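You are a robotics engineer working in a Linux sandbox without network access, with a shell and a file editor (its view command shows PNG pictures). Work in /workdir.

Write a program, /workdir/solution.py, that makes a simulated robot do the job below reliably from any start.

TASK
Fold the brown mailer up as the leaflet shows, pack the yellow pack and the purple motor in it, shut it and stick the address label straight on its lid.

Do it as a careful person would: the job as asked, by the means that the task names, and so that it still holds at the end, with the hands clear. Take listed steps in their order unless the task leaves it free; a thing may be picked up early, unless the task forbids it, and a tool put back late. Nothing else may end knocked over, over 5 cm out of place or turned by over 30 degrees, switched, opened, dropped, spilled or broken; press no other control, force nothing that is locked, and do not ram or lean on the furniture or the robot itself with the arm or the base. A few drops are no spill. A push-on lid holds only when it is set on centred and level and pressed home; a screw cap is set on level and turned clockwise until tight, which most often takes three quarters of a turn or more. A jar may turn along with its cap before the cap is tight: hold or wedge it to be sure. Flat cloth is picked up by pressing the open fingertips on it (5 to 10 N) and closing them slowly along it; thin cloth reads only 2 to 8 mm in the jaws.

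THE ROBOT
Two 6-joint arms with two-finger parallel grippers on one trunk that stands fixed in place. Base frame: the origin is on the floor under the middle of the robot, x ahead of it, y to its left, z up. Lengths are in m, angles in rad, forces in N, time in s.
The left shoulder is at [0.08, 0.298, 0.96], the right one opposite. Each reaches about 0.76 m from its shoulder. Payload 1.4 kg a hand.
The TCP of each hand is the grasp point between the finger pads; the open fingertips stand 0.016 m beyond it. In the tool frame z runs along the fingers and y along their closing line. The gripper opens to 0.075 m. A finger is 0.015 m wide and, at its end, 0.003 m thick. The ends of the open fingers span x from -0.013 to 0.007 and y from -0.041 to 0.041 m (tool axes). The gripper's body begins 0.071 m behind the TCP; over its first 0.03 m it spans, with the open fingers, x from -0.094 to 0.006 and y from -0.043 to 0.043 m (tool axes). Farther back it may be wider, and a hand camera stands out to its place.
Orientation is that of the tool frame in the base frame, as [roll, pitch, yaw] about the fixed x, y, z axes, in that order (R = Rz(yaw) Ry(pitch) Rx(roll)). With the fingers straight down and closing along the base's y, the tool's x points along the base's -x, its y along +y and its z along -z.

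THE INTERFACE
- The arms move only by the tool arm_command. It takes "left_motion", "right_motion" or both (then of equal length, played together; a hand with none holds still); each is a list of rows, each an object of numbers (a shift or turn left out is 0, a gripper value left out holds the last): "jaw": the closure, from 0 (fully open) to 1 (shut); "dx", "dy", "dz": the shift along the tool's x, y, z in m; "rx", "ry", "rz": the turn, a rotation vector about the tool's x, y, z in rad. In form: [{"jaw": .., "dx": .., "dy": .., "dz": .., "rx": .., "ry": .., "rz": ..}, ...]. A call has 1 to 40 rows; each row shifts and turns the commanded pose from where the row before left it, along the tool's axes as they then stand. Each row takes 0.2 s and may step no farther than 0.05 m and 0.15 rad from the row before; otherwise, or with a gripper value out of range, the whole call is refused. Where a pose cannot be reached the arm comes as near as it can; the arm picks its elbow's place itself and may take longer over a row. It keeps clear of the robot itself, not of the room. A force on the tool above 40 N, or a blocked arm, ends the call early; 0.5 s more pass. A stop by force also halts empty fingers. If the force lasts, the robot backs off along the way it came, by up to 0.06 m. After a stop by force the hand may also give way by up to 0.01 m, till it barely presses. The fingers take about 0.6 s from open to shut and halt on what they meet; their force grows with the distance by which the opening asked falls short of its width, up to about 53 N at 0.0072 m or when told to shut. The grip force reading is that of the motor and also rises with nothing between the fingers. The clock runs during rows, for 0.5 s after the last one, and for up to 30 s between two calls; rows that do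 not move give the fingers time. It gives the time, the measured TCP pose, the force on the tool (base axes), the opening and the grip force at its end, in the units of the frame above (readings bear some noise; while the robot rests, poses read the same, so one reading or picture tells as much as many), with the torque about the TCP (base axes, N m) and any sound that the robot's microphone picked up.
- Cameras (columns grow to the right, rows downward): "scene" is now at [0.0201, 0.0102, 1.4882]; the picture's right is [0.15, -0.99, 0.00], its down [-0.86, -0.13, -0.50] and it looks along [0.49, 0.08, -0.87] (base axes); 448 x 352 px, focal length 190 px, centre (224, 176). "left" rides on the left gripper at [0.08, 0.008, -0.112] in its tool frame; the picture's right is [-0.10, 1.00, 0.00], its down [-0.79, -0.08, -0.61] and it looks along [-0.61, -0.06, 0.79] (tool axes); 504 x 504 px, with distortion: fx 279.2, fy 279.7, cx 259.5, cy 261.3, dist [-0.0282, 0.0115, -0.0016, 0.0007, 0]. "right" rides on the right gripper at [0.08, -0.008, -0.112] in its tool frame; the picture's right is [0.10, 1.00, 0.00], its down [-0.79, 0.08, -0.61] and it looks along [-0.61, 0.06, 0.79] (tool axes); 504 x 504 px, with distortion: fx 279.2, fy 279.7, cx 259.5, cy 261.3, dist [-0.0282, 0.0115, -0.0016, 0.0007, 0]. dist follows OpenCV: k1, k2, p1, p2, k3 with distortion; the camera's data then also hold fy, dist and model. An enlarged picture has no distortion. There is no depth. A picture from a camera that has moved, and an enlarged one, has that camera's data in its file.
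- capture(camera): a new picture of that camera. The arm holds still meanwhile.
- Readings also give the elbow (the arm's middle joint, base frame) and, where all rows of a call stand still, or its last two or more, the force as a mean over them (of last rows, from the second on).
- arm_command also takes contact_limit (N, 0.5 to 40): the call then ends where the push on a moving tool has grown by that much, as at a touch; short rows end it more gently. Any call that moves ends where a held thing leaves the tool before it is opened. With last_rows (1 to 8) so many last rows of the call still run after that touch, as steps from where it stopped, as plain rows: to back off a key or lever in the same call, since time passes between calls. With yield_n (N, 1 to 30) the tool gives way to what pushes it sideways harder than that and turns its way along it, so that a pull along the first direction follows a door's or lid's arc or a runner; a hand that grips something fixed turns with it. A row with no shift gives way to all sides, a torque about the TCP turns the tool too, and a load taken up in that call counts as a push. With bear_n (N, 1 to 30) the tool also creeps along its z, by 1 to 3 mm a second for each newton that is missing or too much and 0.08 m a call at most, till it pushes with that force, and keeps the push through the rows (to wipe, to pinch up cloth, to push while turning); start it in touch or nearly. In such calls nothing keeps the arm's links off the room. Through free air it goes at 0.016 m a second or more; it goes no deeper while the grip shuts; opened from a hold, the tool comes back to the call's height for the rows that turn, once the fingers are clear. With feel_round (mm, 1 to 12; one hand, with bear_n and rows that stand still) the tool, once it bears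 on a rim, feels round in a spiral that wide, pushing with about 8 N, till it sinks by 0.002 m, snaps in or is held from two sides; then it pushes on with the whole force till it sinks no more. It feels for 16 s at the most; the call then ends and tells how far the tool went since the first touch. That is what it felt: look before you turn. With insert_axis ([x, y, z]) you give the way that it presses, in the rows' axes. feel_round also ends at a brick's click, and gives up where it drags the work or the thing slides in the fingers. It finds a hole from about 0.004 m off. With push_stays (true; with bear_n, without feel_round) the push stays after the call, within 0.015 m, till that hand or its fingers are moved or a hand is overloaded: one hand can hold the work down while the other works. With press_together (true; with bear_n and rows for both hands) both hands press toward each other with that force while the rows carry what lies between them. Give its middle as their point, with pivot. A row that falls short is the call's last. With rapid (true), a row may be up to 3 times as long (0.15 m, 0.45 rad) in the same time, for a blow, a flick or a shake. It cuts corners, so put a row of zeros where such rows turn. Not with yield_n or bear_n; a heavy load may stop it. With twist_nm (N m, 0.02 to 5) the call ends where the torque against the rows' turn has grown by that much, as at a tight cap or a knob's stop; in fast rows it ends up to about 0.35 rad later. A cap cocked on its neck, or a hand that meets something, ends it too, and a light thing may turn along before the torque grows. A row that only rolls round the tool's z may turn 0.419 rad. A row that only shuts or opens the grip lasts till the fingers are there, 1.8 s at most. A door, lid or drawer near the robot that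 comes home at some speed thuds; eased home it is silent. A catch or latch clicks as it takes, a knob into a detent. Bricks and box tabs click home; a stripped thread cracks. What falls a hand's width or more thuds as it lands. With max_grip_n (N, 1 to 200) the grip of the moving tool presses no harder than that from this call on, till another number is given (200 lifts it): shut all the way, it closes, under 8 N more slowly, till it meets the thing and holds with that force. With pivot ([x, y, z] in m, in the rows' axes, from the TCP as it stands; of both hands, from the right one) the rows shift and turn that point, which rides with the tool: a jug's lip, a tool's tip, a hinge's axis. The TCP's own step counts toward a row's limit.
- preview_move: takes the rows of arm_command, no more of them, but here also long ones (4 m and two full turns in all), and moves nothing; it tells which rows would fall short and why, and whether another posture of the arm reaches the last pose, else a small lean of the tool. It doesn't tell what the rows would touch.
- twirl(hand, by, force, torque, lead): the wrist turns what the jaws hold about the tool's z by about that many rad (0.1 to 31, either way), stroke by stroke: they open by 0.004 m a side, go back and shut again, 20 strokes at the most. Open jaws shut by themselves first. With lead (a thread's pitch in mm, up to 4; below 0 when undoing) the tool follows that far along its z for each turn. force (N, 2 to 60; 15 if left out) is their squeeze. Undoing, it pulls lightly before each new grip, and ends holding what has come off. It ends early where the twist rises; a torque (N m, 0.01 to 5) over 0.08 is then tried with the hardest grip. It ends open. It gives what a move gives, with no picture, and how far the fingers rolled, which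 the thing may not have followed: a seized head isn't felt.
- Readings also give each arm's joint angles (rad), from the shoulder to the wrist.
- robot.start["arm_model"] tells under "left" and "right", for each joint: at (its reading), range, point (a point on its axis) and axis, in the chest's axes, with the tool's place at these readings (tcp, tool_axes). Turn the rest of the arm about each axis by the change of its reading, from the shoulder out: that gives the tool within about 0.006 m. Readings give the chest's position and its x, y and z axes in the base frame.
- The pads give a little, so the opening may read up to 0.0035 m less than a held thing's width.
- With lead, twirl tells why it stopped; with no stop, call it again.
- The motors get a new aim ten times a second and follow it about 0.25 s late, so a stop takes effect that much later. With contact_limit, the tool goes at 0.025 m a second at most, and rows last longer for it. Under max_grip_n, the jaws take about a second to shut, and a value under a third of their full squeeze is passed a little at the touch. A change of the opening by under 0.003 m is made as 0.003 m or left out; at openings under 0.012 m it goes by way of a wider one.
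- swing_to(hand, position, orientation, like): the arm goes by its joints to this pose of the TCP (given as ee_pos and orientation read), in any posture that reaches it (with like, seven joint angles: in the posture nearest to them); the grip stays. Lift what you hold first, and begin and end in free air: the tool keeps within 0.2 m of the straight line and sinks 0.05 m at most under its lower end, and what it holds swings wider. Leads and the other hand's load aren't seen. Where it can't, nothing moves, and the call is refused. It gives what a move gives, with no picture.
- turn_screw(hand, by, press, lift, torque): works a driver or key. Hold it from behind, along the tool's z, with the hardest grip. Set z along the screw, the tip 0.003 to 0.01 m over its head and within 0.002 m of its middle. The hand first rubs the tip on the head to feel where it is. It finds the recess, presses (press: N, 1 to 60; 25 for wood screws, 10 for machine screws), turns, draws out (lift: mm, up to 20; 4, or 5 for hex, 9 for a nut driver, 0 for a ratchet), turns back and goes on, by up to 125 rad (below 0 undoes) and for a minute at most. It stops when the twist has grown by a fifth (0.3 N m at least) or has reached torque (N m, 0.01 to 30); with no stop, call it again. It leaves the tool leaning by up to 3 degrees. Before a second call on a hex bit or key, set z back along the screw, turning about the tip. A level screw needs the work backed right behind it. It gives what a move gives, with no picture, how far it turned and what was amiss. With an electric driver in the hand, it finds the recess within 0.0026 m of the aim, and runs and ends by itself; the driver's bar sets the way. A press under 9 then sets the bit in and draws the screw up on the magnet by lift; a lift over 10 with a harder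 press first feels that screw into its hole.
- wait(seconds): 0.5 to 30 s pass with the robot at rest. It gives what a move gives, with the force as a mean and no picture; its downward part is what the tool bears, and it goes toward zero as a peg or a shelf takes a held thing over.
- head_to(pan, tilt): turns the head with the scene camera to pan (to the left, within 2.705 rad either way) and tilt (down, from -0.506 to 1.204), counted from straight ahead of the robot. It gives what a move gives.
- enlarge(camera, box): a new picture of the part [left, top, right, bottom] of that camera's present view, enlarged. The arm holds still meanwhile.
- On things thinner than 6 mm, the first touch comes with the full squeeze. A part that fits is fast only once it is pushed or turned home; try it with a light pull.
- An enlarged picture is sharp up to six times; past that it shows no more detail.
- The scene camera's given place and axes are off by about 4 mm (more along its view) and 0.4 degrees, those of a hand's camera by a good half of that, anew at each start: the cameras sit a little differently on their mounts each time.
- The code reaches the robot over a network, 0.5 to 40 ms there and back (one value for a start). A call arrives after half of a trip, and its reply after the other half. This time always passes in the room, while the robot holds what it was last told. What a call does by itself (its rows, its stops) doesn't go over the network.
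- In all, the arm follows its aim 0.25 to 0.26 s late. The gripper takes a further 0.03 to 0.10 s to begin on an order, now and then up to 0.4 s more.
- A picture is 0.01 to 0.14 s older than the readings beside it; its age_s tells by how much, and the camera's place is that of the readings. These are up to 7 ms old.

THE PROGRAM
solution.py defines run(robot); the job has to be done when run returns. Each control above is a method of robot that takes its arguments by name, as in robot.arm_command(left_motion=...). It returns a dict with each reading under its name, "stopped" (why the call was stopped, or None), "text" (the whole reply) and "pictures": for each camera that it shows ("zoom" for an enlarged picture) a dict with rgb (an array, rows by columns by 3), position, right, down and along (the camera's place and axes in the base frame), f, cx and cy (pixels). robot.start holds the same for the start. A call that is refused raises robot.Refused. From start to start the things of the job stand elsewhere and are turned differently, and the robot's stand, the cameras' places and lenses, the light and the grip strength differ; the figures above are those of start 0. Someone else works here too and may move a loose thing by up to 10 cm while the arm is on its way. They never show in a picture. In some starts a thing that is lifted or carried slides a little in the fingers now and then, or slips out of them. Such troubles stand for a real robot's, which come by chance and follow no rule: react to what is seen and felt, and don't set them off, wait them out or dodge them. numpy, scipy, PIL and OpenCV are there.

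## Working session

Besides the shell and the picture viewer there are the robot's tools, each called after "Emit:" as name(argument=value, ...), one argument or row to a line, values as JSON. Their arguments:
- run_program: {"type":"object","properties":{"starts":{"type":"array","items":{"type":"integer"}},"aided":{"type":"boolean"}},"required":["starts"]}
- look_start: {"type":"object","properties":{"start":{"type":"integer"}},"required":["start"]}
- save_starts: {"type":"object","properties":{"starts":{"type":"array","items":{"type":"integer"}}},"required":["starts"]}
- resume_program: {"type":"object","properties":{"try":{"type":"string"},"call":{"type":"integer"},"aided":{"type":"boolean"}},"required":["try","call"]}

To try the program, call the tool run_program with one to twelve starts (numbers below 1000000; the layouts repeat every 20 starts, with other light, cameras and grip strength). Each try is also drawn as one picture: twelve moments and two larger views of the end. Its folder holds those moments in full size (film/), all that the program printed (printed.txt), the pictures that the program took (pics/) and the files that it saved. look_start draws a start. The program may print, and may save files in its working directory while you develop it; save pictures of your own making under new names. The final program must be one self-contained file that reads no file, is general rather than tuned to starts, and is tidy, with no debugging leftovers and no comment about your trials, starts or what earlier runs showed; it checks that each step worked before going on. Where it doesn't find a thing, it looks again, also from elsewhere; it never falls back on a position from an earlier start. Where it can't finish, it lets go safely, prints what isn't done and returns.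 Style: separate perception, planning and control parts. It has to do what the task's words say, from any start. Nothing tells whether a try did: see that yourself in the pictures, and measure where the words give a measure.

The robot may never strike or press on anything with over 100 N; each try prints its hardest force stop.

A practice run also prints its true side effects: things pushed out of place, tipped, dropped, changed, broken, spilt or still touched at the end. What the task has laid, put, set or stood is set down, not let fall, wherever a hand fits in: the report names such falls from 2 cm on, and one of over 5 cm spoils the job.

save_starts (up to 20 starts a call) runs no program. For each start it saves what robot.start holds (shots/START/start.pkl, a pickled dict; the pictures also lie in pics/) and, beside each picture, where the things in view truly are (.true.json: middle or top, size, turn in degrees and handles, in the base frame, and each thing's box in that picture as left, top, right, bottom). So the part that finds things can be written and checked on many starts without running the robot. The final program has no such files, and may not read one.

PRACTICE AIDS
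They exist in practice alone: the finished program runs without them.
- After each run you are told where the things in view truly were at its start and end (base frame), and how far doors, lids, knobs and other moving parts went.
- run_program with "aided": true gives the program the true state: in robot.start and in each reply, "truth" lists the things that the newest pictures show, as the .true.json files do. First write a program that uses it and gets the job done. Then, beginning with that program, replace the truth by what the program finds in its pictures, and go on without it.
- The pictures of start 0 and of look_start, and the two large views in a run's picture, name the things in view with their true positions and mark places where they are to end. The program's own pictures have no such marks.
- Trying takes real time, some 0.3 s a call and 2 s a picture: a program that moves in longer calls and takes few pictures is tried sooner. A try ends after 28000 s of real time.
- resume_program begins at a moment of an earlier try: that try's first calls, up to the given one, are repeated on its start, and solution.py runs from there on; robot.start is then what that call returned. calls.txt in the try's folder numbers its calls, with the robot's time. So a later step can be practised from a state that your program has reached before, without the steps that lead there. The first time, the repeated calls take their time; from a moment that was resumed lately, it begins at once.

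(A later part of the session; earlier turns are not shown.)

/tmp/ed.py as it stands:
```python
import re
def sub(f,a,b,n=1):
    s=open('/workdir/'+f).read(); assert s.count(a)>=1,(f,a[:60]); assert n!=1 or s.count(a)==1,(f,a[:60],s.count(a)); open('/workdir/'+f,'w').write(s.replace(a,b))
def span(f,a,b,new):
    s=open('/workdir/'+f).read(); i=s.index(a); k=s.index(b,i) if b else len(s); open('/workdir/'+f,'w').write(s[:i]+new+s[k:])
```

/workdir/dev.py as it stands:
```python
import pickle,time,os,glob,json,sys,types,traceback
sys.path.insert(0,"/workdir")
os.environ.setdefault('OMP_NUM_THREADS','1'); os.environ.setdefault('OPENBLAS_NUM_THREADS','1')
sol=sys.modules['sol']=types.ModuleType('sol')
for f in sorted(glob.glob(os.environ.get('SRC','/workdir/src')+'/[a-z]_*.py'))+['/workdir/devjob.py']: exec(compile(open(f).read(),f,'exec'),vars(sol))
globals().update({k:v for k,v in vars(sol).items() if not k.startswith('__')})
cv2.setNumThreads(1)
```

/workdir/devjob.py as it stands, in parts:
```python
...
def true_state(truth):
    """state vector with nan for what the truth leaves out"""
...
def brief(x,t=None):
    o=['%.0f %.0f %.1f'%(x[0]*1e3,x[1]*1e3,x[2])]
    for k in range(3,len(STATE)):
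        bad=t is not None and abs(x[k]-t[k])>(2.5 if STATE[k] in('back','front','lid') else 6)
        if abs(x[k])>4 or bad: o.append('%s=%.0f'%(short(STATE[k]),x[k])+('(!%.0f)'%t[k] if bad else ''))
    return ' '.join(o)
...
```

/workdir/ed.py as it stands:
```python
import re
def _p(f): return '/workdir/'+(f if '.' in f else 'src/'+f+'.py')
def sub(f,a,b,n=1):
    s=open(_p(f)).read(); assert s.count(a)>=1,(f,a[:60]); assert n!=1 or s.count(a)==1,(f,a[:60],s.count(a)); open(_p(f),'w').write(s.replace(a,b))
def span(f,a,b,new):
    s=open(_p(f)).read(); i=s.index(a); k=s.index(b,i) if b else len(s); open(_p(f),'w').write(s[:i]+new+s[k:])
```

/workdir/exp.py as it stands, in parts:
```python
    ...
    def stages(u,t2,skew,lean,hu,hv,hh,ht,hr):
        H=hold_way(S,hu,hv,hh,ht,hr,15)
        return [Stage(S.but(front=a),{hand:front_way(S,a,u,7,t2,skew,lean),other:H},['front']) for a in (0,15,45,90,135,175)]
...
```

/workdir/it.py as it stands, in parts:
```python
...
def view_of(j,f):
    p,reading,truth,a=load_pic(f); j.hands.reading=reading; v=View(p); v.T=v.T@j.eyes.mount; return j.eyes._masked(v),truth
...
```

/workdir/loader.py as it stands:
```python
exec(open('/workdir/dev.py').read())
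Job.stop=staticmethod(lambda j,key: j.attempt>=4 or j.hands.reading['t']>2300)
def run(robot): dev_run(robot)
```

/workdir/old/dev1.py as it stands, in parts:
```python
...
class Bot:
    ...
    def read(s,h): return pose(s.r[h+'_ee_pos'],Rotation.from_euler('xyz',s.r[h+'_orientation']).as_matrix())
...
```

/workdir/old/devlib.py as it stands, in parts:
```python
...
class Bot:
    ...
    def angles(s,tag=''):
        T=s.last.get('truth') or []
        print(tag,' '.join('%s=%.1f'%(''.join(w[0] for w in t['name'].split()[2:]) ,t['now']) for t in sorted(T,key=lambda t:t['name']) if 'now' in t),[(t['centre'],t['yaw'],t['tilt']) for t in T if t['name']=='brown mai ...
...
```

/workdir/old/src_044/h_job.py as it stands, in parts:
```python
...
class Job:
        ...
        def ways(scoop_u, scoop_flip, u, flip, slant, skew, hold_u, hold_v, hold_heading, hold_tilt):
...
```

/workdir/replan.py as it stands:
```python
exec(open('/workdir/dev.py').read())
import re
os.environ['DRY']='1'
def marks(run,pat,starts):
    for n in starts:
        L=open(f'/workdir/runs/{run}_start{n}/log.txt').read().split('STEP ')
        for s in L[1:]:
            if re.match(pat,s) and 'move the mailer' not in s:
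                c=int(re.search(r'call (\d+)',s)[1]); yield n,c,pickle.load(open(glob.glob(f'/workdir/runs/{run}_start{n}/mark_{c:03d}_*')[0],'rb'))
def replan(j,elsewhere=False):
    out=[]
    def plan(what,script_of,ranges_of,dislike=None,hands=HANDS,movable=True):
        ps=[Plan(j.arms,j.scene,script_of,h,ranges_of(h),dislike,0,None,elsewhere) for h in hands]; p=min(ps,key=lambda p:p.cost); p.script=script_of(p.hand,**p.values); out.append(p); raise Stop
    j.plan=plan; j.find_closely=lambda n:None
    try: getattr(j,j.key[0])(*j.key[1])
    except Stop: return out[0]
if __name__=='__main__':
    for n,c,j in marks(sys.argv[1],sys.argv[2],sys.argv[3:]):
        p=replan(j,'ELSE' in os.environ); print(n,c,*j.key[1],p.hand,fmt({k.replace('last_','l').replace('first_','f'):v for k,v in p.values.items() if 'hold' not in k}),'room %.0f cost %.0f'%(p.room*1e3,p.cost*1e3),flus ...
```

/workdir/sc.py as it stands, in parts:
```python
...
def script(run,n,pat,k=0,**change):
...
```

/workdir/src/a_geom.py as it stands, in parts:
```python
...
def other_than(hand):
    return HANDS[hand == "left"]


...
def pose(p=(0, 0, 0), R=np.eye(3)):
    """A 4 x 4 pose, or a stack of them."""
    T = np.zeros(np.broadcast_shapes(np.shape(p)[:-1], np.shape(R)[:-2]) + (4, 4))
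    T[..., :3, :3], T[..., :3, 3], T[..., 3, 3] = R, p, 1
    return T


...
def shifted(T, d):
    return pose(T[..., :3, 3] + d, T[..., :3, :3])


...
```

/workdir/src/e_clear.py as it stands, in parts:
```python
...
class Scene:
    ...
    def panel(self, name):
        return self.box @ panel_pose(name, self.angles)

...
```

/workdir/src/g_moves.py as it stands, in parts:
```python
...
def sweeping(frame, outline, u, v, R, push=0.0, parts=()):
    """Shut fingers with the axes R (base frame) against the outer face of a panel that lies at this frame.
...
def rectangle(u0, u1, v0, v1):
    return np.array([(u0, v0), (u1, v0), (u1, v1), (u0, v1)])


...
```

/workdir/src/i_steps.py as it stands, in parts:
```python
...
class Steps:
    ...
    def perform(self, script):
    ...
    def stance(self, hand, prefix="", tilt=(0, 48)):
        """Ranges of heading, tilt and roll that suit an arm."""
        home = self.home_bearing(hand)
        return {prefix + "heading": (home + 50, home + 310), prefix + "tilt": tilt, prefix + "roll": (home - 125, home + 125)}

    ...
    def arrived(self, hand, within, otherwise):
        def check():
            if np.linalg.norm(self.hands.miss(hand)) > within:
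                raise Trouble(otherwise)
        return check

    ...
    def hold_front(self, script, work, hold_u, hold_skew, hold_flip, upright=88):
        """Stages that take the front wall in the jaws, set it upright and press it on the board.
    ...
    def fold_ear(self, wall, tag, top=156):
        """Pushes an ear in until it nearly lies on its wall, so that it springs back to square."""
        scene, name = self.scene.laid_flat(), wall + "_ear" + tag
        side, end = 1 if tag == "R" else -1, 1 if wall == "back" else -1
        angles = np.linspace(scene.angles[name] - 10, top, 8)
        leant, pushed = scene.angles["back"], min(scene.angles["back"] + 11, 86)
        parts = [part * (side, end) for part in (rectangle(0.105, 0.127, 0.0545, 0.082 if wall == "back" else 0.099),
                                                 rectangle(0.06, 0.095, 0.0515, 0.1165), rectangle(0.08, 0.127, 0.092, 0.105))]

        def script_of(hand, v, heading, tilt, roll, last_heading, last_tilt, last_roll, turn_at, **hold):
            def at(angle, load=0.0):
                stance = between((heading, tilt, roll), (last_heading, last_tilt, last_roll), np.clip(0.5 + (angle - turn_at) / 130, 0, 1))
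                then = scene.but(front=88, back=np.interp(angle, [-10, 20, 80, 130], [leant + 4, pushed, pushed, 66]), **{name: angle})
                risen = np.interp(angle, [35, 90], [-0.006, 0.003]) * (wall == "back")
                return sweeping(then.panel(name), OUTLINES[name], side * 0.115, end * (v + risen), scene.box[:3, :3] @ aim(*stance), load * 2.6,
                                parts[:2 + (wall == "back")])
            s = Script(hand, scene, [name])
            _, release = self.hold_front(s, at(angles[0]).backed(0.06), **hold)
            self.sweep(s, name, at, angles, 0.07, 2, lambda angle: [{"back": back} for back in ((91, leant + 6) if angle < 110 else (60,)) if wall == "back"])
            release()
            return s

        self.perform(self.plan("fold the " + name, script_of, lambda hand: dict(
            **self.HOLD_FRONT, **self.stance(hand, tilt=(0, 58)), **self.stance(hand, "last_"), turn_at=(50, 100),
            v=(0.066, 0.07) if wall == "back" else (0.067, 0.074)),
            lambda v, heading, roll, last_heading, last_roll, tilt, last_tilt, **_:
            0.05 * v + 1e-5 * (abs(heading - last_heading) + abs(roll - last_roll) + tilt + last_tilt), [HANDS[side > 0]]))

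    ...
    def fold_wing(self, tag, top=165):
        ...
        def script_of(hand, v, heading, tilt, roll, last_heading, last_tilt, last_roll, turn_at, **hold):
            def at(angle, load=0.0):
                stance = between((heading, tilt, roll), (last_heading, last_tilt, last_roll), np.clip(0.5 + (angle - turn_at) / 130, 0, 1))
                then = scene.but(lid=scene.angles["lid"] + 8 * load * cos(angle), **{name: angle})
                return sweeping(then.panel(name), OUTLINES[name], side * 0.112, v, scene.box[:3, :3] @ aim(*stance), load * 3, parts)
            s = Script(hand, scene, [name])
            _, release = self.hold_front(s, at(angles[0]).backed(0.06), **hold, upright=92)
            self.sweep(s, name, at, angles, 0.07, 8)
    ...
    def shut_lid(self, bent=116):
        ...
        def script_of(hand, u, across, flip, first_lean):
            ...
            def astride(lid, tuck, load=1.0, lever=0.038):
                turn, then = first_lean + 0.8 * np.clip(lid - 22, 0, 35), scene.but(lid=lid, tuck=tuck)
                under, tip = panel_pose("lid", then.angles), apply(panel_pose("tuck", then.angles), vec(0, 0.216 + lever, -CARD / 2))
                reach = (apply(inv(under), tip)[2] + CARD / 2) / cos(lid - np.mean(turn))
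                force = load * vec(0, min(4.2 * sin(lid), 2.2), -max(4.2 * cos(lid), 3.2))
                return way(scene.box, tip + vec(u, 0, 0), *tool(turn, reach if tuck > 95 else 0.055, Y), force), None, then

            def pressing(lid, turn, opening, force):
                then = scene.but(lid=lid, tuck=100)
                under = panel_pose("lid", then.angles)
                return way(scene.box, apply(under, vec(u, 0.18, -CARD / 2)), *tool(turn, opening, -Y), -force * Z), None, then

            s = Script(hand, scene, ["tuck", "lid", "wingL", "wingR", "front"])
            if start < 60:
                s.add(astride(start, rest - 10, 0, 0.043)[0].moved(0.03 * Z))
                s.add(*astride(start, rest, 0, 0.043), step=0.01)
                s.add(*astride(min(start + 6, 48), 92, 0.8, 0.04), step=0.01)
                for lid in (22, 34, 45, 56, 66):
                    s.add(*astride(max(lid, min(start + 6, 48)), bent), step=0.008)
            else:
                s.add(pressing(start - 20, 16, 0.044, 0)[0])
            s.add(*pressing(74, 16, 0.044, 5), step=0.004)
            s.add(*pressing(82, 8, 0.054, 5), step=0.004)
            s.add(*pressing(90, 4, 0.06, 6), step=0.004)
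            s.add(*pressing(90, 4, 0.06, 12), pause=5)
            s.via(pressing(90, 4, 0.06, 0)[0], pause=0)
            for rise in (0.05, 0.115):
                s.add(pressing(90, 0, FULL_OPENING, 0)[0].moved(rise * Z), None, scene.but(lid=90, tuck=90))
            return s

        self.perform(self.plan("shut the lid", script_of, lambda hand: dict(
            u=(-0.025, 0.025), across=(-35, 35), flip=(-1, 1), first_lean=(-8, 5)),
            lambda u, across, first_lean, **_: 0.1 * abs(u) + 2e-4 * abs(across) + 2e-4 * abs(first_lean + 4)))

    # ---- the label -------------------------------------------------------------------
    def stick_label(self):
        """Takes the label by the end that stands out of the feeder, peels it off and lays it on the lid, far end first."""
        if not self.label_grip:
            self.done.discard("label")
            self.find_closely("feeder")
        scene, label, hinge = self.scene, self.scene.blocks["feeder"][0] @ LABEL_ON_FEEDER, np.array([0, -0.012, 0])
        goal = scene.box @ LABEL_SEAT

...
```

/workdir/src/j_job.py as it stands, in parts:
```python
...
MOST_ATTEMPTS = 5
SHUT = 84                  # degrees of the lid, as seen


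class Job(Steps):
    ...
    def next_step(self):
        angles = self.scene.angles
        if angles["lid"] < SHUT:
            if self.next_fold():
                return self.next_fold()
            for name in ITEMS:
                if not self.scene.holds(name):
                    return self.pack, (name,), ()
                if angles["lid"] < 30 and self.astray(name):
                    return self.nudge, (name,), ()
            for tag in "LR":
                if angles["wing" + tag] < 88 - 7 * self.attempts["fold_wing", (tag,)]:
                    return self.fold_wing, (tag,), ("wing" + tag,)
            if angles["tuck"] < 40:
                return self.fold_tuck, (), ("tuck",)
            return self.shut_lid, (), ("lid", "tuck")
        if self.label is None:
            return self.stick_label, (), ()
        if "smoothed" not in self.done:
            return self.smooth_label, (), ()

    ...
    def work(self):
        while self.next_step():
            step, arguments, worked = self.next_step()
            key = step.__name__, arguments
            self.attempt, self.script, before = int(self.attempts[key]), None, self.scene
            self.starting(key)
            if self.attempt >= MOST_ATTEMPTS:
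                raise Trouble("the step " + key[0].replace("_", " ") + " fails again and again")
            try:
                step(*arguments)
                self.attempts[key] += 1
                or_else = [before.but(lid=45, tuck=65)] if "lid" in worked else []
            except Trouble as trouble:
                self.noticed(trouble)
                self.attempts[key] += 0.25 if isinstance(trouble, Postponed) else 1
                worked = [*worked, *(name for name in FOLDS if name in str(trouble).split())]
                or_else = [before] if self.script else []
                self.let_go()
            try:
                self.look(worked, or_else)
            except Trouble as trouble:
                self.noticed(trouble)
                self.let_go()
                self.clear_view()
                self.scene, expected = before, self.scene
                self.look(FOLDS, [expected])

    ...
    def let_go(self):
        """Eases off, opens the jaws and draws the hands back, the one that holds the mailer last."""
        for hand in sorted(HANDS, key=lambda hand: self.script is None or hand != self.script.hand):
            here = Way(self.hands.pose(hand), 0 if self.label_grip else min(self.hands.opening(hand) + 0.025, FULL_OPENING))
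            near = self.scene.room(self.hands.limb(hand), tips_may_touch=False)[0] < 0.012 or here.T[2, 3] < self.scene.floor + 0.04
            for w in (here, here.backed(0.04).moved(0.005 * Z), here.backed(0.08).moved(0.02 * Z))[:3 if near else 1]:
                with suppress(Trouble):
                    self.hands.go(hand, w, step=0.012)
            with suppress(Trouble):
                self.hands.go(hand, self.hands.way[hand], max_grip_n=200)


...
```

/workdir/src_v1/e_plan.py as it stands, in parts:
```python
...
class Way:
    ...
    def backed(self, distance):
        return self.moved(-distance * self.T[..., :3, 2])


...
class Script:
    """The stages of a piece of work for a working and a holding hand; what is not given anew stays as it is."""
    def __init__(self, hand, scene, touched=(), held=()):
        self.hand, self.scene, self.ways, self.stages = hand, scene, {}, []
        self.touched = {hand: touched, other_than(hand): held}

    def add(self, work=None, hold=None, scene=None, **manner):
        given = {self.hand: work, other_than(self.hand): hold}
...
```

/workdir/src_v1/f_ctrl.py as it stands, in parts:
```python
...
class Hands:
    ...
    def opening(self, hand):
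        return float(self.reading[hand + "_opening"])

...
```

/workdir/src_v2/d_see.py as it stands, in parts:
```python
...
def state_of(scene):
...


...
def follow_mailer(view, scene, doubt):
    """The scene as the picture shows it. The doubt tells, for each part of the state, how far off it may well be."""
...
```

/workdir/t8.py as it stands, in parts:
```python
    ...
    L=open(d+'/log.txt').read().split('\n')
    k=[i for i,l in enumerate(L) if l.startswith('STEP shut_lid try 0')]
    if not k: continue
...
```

```bash
cd /workdir && cat > /tmp/e.py <<'EOF'
import sys; sys.path.insert(0,'/workdir')
from ed import *
sub('f_plan', '''        self.touched = {hand: touched, other_than(hand): held}
''', '''        self.touched = {hand: touched, other_than(hand): held}
        self.release = 0.025       # how far the jaws open when the work is broken off
''')
sub('i_steps', '''scene.box[:3, :3] @ aim(*stance), load * 3, parts)
            s = Script(hand, scene, [name])
            _, release = self.hold_front(s, at(angles[0]).backed(0.06), **hold, upright=92)''',
 '''scene.box[:3, :3] @ aim(*stance), load * push, parts)
            s = Script(hand, scene, [name])
            _, release = self.hold_front(s, at(angles[0]).backed(0.06), **hold, upright=92)''')
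sub('i_steps', '''        angles = np.linspace(scene.angles[name] - 10, top, 8)
        parts = [part * (side, 1) for part in (rectangle(0.102''', '''        angles, push = np.linspace(scene.angles[name] - 10, top, 8), 4 if self.attempt else 3
        parts = [part * (side, 1) for part in (rectangle(0.102''')
sub('i_steps', '''            if start < 60:
                s.add(astride(start, rest - 10''', '''            s.release, on_top = FULL_OPENING, self.arrived(hand, 0.016 + 0.002 * self.attempt, "the jaws slid off the lid")
            if start < 60:
                s.add(astride(start, rest - 10''')
sub('i_steps', '''                for lid in (22, 34, 45, 56, 66):
                    s.add(*astride(max(lid, min(start + 6, 48)), bent), step=0.008)
''', '''                for lid in (22, 34, 45):
                    s.add(*astride(max(lid, min(start + 6, 48)), bent), step=0.008)
                for lid in (56, 66):
                    s.add(*astride(lid, bent), step=0.008, pause=0, check=on_top)
''')
sub('i_steps', '''            s.add(*pressing(74, 16, 0.044, 5), step=0.004)
''', '''            s.add(*pressing(74, 16, 0.044, 5), step=0.004, pause=0, check=on_top)
''')
sub('i_steps', '''    # ---- the label ---''', '''    def open_lid(self):
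        """Lifts a lid that has sprung back half way, so that there is room to bend the tuck past the front wall."""
        scene = self.scene
        start = scene.angles["lid"]

        def script_of(hand, u, v, heading, tilt, roll):
            def at(angle, push=0.0):
                then = scene.but(lid=angle, tuck=scene.angles["tuck"] - 6 * push)
                under = sweeping(then.panel("tuck") @ np.diag([-1, 1, -1, 1]), OUTLINES["tuck"], u, v, scene.box[:3, :3] @ aim(heading, tilt, roll), push)
                return under, None, then if push else scene.but(lid=min(angle - 7, start))
            s = Script(hand, scene, ["tuck"])
            s.add(at(start + 7)[0].backed(0.05))
            s.add(*at(start + 7))
            for angle in np.linspace(start, 20 - 5 * self.attempt, 4):
                s.add(*at(angle, 0.5), step=0.009)
            s.stages[-1].pause = 8
            s.add(*at(50), step=0.009)
            s.add(at(50)[0].backed(0.06))
            return s

        self.perform(self.plan("open the lid", script_of, lambda hand: dict(u=(-0.05, 0.05), v=(0.24, 0.255), **self.stance(hand, tilt=(30, 100))),
                               lambda u, v, tilt, **_: 0.05 * abs(u) + 0.2 * (v - 0.24) + 1e-4 * abs(tilt - 85), movable=False))

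    # ---- the label ---''')
sub('j_job', '''            if angles["tuck"] < 40:
                return self.fold_tuck, (), ("tuck",)
''', '''            if angles["tuck"] < 40 and max(angles["wingL"], angles["wingR"]) < 96 and self.attempts["fold_wing", ("L",)] < 2:
                return self.fold_wing, ("L",), ("wingL",)
            if angles["tuck"] < 40 and not self.attempts["open_lid", ()]:
                return self.fold_tuck, (), ("tuck",)
            if 42 < angles["lid"] < 62 and self.attempts["open_lid", ()] < self.attempts["shut_lid", ()]:
                return self.open_lid, (), ("lid", "tuck")
''')
sub('j_job', '''            try:
                step(*arguments)
                self.attempts[key] += 1
                or_else = [before.but(lid=45, tuck=65)] if "lid" in worked else []
''', '''            or_else = [before.but(lid=lid, tuck=65) for lid in (20, 45) if "lid" in worked]
            try:
                step(*arguments)
                self.attempts[key] += 1
''')
sub('j_job', '''                or_else = [before] if self.script else []
''', '''                or_else = [before, *or_else] if self.script else []
''')
sub('j_job', '''        for hand in sorted(HANDS, key=lambda hand: self.script is None or hand != self.script.hand):
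            here = Way(self.hands.pose(hand), 0 if self.label_grip else min(self.hands.opening(hand) + 0.025, FULL_OPENING))
''', '''        script = self.script or Script(HANDS[0], self.scene)
        for hand in (script.hand, other_than(script.hand)):
            here = Way(self.hands.pose(hand), 0 if self.label_grip else min(self.hands.opening(hand) + script.release, FULL_OPENING))
''')
EOF
python /tmp/e.py && cat > t17.py <<'EOF'
from replan import *
for n,c,j in marks(sys.argv[1],'shut_lid try 0',sys.argv[2:]):
    j.scene=j.scene.but(lid=55,tuck=53); j.key=('open_lid',())
    p=replan(j); print(n,c,brief(state_of(j.scene))[:15],p.hand,fmt(p.values),'room %.0f cost %.0f'%(p.room*1e3,p.cost*1e3),flush=True)
EOF
python t17.py 088 50193 50216 51028 51052 51074 51098 51115 51130 51159 51161 51183; cat it.py | cut -c1-200 | head -40
```

```text
50193 452 502 19 -83.9 fr right u=0.0486 v=0.252 heading=58.6 tilt=59.1 roll=30.9 room 16 cost 9
50216 430 507 41 -84.5 fr left u=-0.05 v=0.254 heading=113 tilt=60 roll=-226 room 16 cost 10
51028 404 490 19 -81.5 fr left u=0.05 v=0.242 heading=15.4 tilt=77.8 roll=-80.2 room 17 cost 5
51052 406 480 16 -82.1 fr right u=-0.05 v=0.24 heading=171 tilt=51 roll=-180 room 15 cost 7
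51074 444 445 119 -94.9 f right u=-0.05 v=0.245 heading=170 tilt=76.3 roll=-95.6 room 17 cost 7
51098 423 485 16 -82.5 fr right u=-0.0439 v=0.24 heading=151 tilt=79.4 roll=-81 room 19 cost 3
51115 432 472 -24 -101.5  left u=0.0452 v=0.24 heading=33.4 tilt=79.5 roll=-96.5 room 18 cost 4
51130 456 413 -99 -89.7 f right u=-0.05 v=0.24 heading=168 tilt=59.3 roll=-182 room 15 cost 8
51159 474 494 -10 -96.4 f left u=0.0438 v=0.24 heading=28 tilt=81.2 roll=-102 room 18 cost 3
51161 444 525 30 -85.2 fr right u=-0.0431 v=0.24 heading=153 tilt=80.4 roll=-83.7 room 18 cost 4
51183 486 397 140 -90.5 f left u=0.05 v=0.24 heading=-2.64 tilt=69.2 roll=-4.33 room 18 cost 7
exec(open('/workdir/dev.py').read())
import re
os.environ['DRY']='1'
def view_of(j,f):
    p,reading,truth,a=load_pic(f); j.hands.reading=reading; v=View(p); v.T=v.T@j.eyes.mount; return j.eyes._masked(v),truth
if __name__=='__main__':
  R={}
  for d in sorted(sum([glob.glob(f'runs/{r}_*') for r in sys.argv[1:]],[])):
    L=open(d+'/log.txt').read(); M=sorted(glob.glob(d+'/mark_*'))
    if not M: continue
    ps=[(int(p),k) for k,p in re.findall(r'(look|close) p(\d+)',L)]; ps=[(p+1,'over') for p,k in ps[:1]]+[x for x in ps if x[1]=='close' or re.search(r'look p%d .*IN'%x[0],L)][:8]
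    for p,kind in ps:
        m=[m for m in M if int(m.split('_')[-2])>=p-(kind=='close')*3]
        if not m: continue
        j=pickle.load(open(m[0],'rb')); v,truth=view_of(j,d+'/p_%03d.pkl'%p); S=from_truth(truth)
        if j.scene.angles['lid']>30: continue
        for n in S.blocks:
            t=S.blocks[n][0]
            if not v.shows(v.pixels(t[None,:3,3]),25)[0] or (n=='feeder' and kind=='look'): continue
            ins=j.scene.holds(n); ok=j.find(n,v); T=j.W@j.scene.blocks[n][0]; e=np.linalg.norm((T-t)[:2,3])*1e3; y=abs((deg(yaw_of(T@inv(t)))+90)%(180 if n=='pack' else 360)-90)
            R.setdefault((n,kind,bool(ins)),[]).append((e,y) if ok else (99,99))
            if not ok or e>9 or y>8: print(d[5:],p,kind,n,ok,'%.0f %.0f'%(e,y))
  for k,x in sorted(R.items()): print(k,len(x),np.median(x,0).round(1),np.percentile(x,90,axis=0).round(1))
```

```bash
cd /workdir && cat > /tmp/e.py <<'EOF'
import sys; sys.path.insert(0,'/workdir')
from ed import *
sub('j_job', '''            if angles["tuck"] < 40 and max(angles["wingL"], angles["wingR"]) < 96 and self.attempts["fold_wing", ("L",)] < 2:
                return self.fold_wing, ("L",), ("wingL",)
            if angles["tuck"] < 40 and not self.attempts["open_lid", ()]:
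                return self.fold_tuck, (), ("tuck",)
''', '''            if angles["tuck"] < 40 and angles["lid"] < 20:
                if max(angles["wingL"], angles["wingR"]) < TUCK_STOP and self.attempts["fold_wing", ("L",)] < 2:
                    return self.fold_wing, ("L",), ("wingL",)
                return self.fold_tuck, (), ("tuck",)
''')
sub('j_job','''SHUT = 84                  # degrees of the lid, as seen
''','''SHUT = 84                  # degrees of the lid, as seen
TUCK_STOP = 96             # degrees from which a wing stops the tuck flap as that is bent over
''')
EOF
python /tmp/e.py && cat > t18.py <<'EOF'
from it import *
d='runs/088_start51074'; j=pickle.load(open(glob.glob(d+'/mark_444*')[0],'rb')); v,truth=view_of(j,d+'/p_466.pkl'); t=true_state(truth)
sc,doubts,*alt=pickle.load(open(d+'/before_466.pkl','rb'))
for s in (sc,*alt,j.scene,j.scene.but(lid=20,tuck=65)):
    r,score=follow_mailer(v,s,doubts)[:2]; print(s.angles['lid'],'%.3f'%score,brief(state_of(r),t)[:60])
print(brief(t)[:50])
EOF
python t18.py; grep -n "def follow_mailer" -A42 src/d_see.py
```

```text
90 18949.453 422 128 -94.5 front=88 back=90 lid=64(!16) tuck=90(!71) feL=
45 19137.300 421 123 -94.4 front=88 back=90 lid=30(!16) tuck=55(!71) feL=
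-1.1486250935490596 19622.234 362 127 -94.5 front=88 back=90 lid=-1(!16) tuck=89(!71) feL=
20 21613.717 395 126 -94.4 front=88 back=90 lid=17 tuck=71 feL=96(!90) be
402 127 -94.0 front=89 back=91 lid=16 tuck=71 feL=
234:def follow_mailer(view, scene, doubt):
235-    """The scene as the picture shows it, and how well it does. The doubt tells, for each part of the state, how far
236-    from the given scene it may well be."""
237-    expected, doubt = state_of(scene), np.array([doubt[name] for name in STATE])
238-    loose = [name for name, d in zip(STATE, doubt) if d > 2]
239-
240-    def merit(states, score=Outline.score):
241-        return score(Outline(view, *mailer_at(states, scene.floor))) - 150 * np.log1p(((states - expected) / doubt) ** 2).sum(1)
242-
243-    def best(state, names, values, score=Outline.score):
244-        states = varied(state, names, values)
245-        return states[np.argmax(merit(states, score))]
246-
247-    def placed(state, size):
248-        for k in 2 * (0, 1, 2):
249-            state = best(state, [STATE[k]], state[k] + np.arange(-7, 8) * size * (0.02, 0.02, 7)[k], Outline.covered)
250-        return state
251-
252-    def folded(state):
253-        if "tip" in loose:
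254-            state = best(state, ("tip", "back"), TIPPINGS)
255-        for name in sorted(set(loose) & set(FOLDS), key=STATE.index):
256-            if "outer" in name:
257-                state = best(state, [part + name[-1] for part in SIDE_PARTS], SIDE_SHAPES)
258-            near = state[STATE.index(name)] + np.arange(-20, 21, 4)
259-            state = best(state, [name], near if name[:-1] in SIDE_PARTS else np.arange(-40 if "ear" in name else -20, 125, 3 if name in ("back", "lid") else 5))
260-        return state
261-
262-    def refined(state, reaches=(5, 3, 2)):
263-        spread = np.minimum(doubt, np.r_[0.005, 0.005, 3, 3, [4] * len(FOLDS)])
264-        return state + fit_edges(view, lambda x: mailer_at(state + x, scene.floor), spread, reaches)[0]
265-
266-    choices = [varied(expected, ["yaw"], expected[2] + np.arange(-40, 41, 10)), varied(expected, ("tip", "back"), TIPPINGS)]
267-    moved = [centred(view, states, scene.floor) for states in choices[:1 + ("tip" in loose)]]
268-    found = [refined(state) for state in (expected, folded(expected), *[placed(state, 0.2) for state in (expected, *moved)])]
269-    state = found[np.argmax(merit(np.array(found)))]
270-    for _ in range(2):
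271-        state = folded(state)
272-        found += [refined(state), refined(placed(state, 0.15))]
273-        state = found[-2 + np.argmax(merit(np.array(found[-2:])))]
274-    states = refined(found[np.argmax(merit(np.array(found)))], (3, 2))[None]
275-    box, angles = mailer_at(states, scene.floor)
276-    return scene.but(box[0], **dict(zip(FOLDS, angles[0]))), merit(states)[0]
```

```bash
cd /workdir && cat > solution.py <<'EOF'
exec(open('/workdir/loader.py').read())
_shut,_wing=Job.shut_lid,Job.fold_wing
def mode(s): return int(s.scene.floor*1e7)%3
def shut_lid(s):
    Job.trace=('shut_lid','open_lid') if mode(s)<2 else ()
    if mode(s)==0 and s.attempt==0:
        _perform=s.perform
        def perform(script):
            if len(script.stages)>12:
                for st in script.stages[4:9]: w=st.ways[script.hand]; w.opening=w.opening+0.012; w.T=shifted(w.T,-0.006*s.scene.box[:3,1])
                log('  FORCED')
            _perform(script)
        s.perform=perform
    try: _shut(s)
    finally: vars(s).pop('perform',None)
def fold_wing(s,tag):
    if mode(s)==1 and s.attempt==0: log('  WEAK'); return _wing(s,tag,153)
    return _wing(s,tag)
Job.shut_lid,Job.fold_wing=shut_lid,fold_wing
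EOF
timeout 500 python dry.py 3 2>&1 | grep -c STEP
```

```text
30
```

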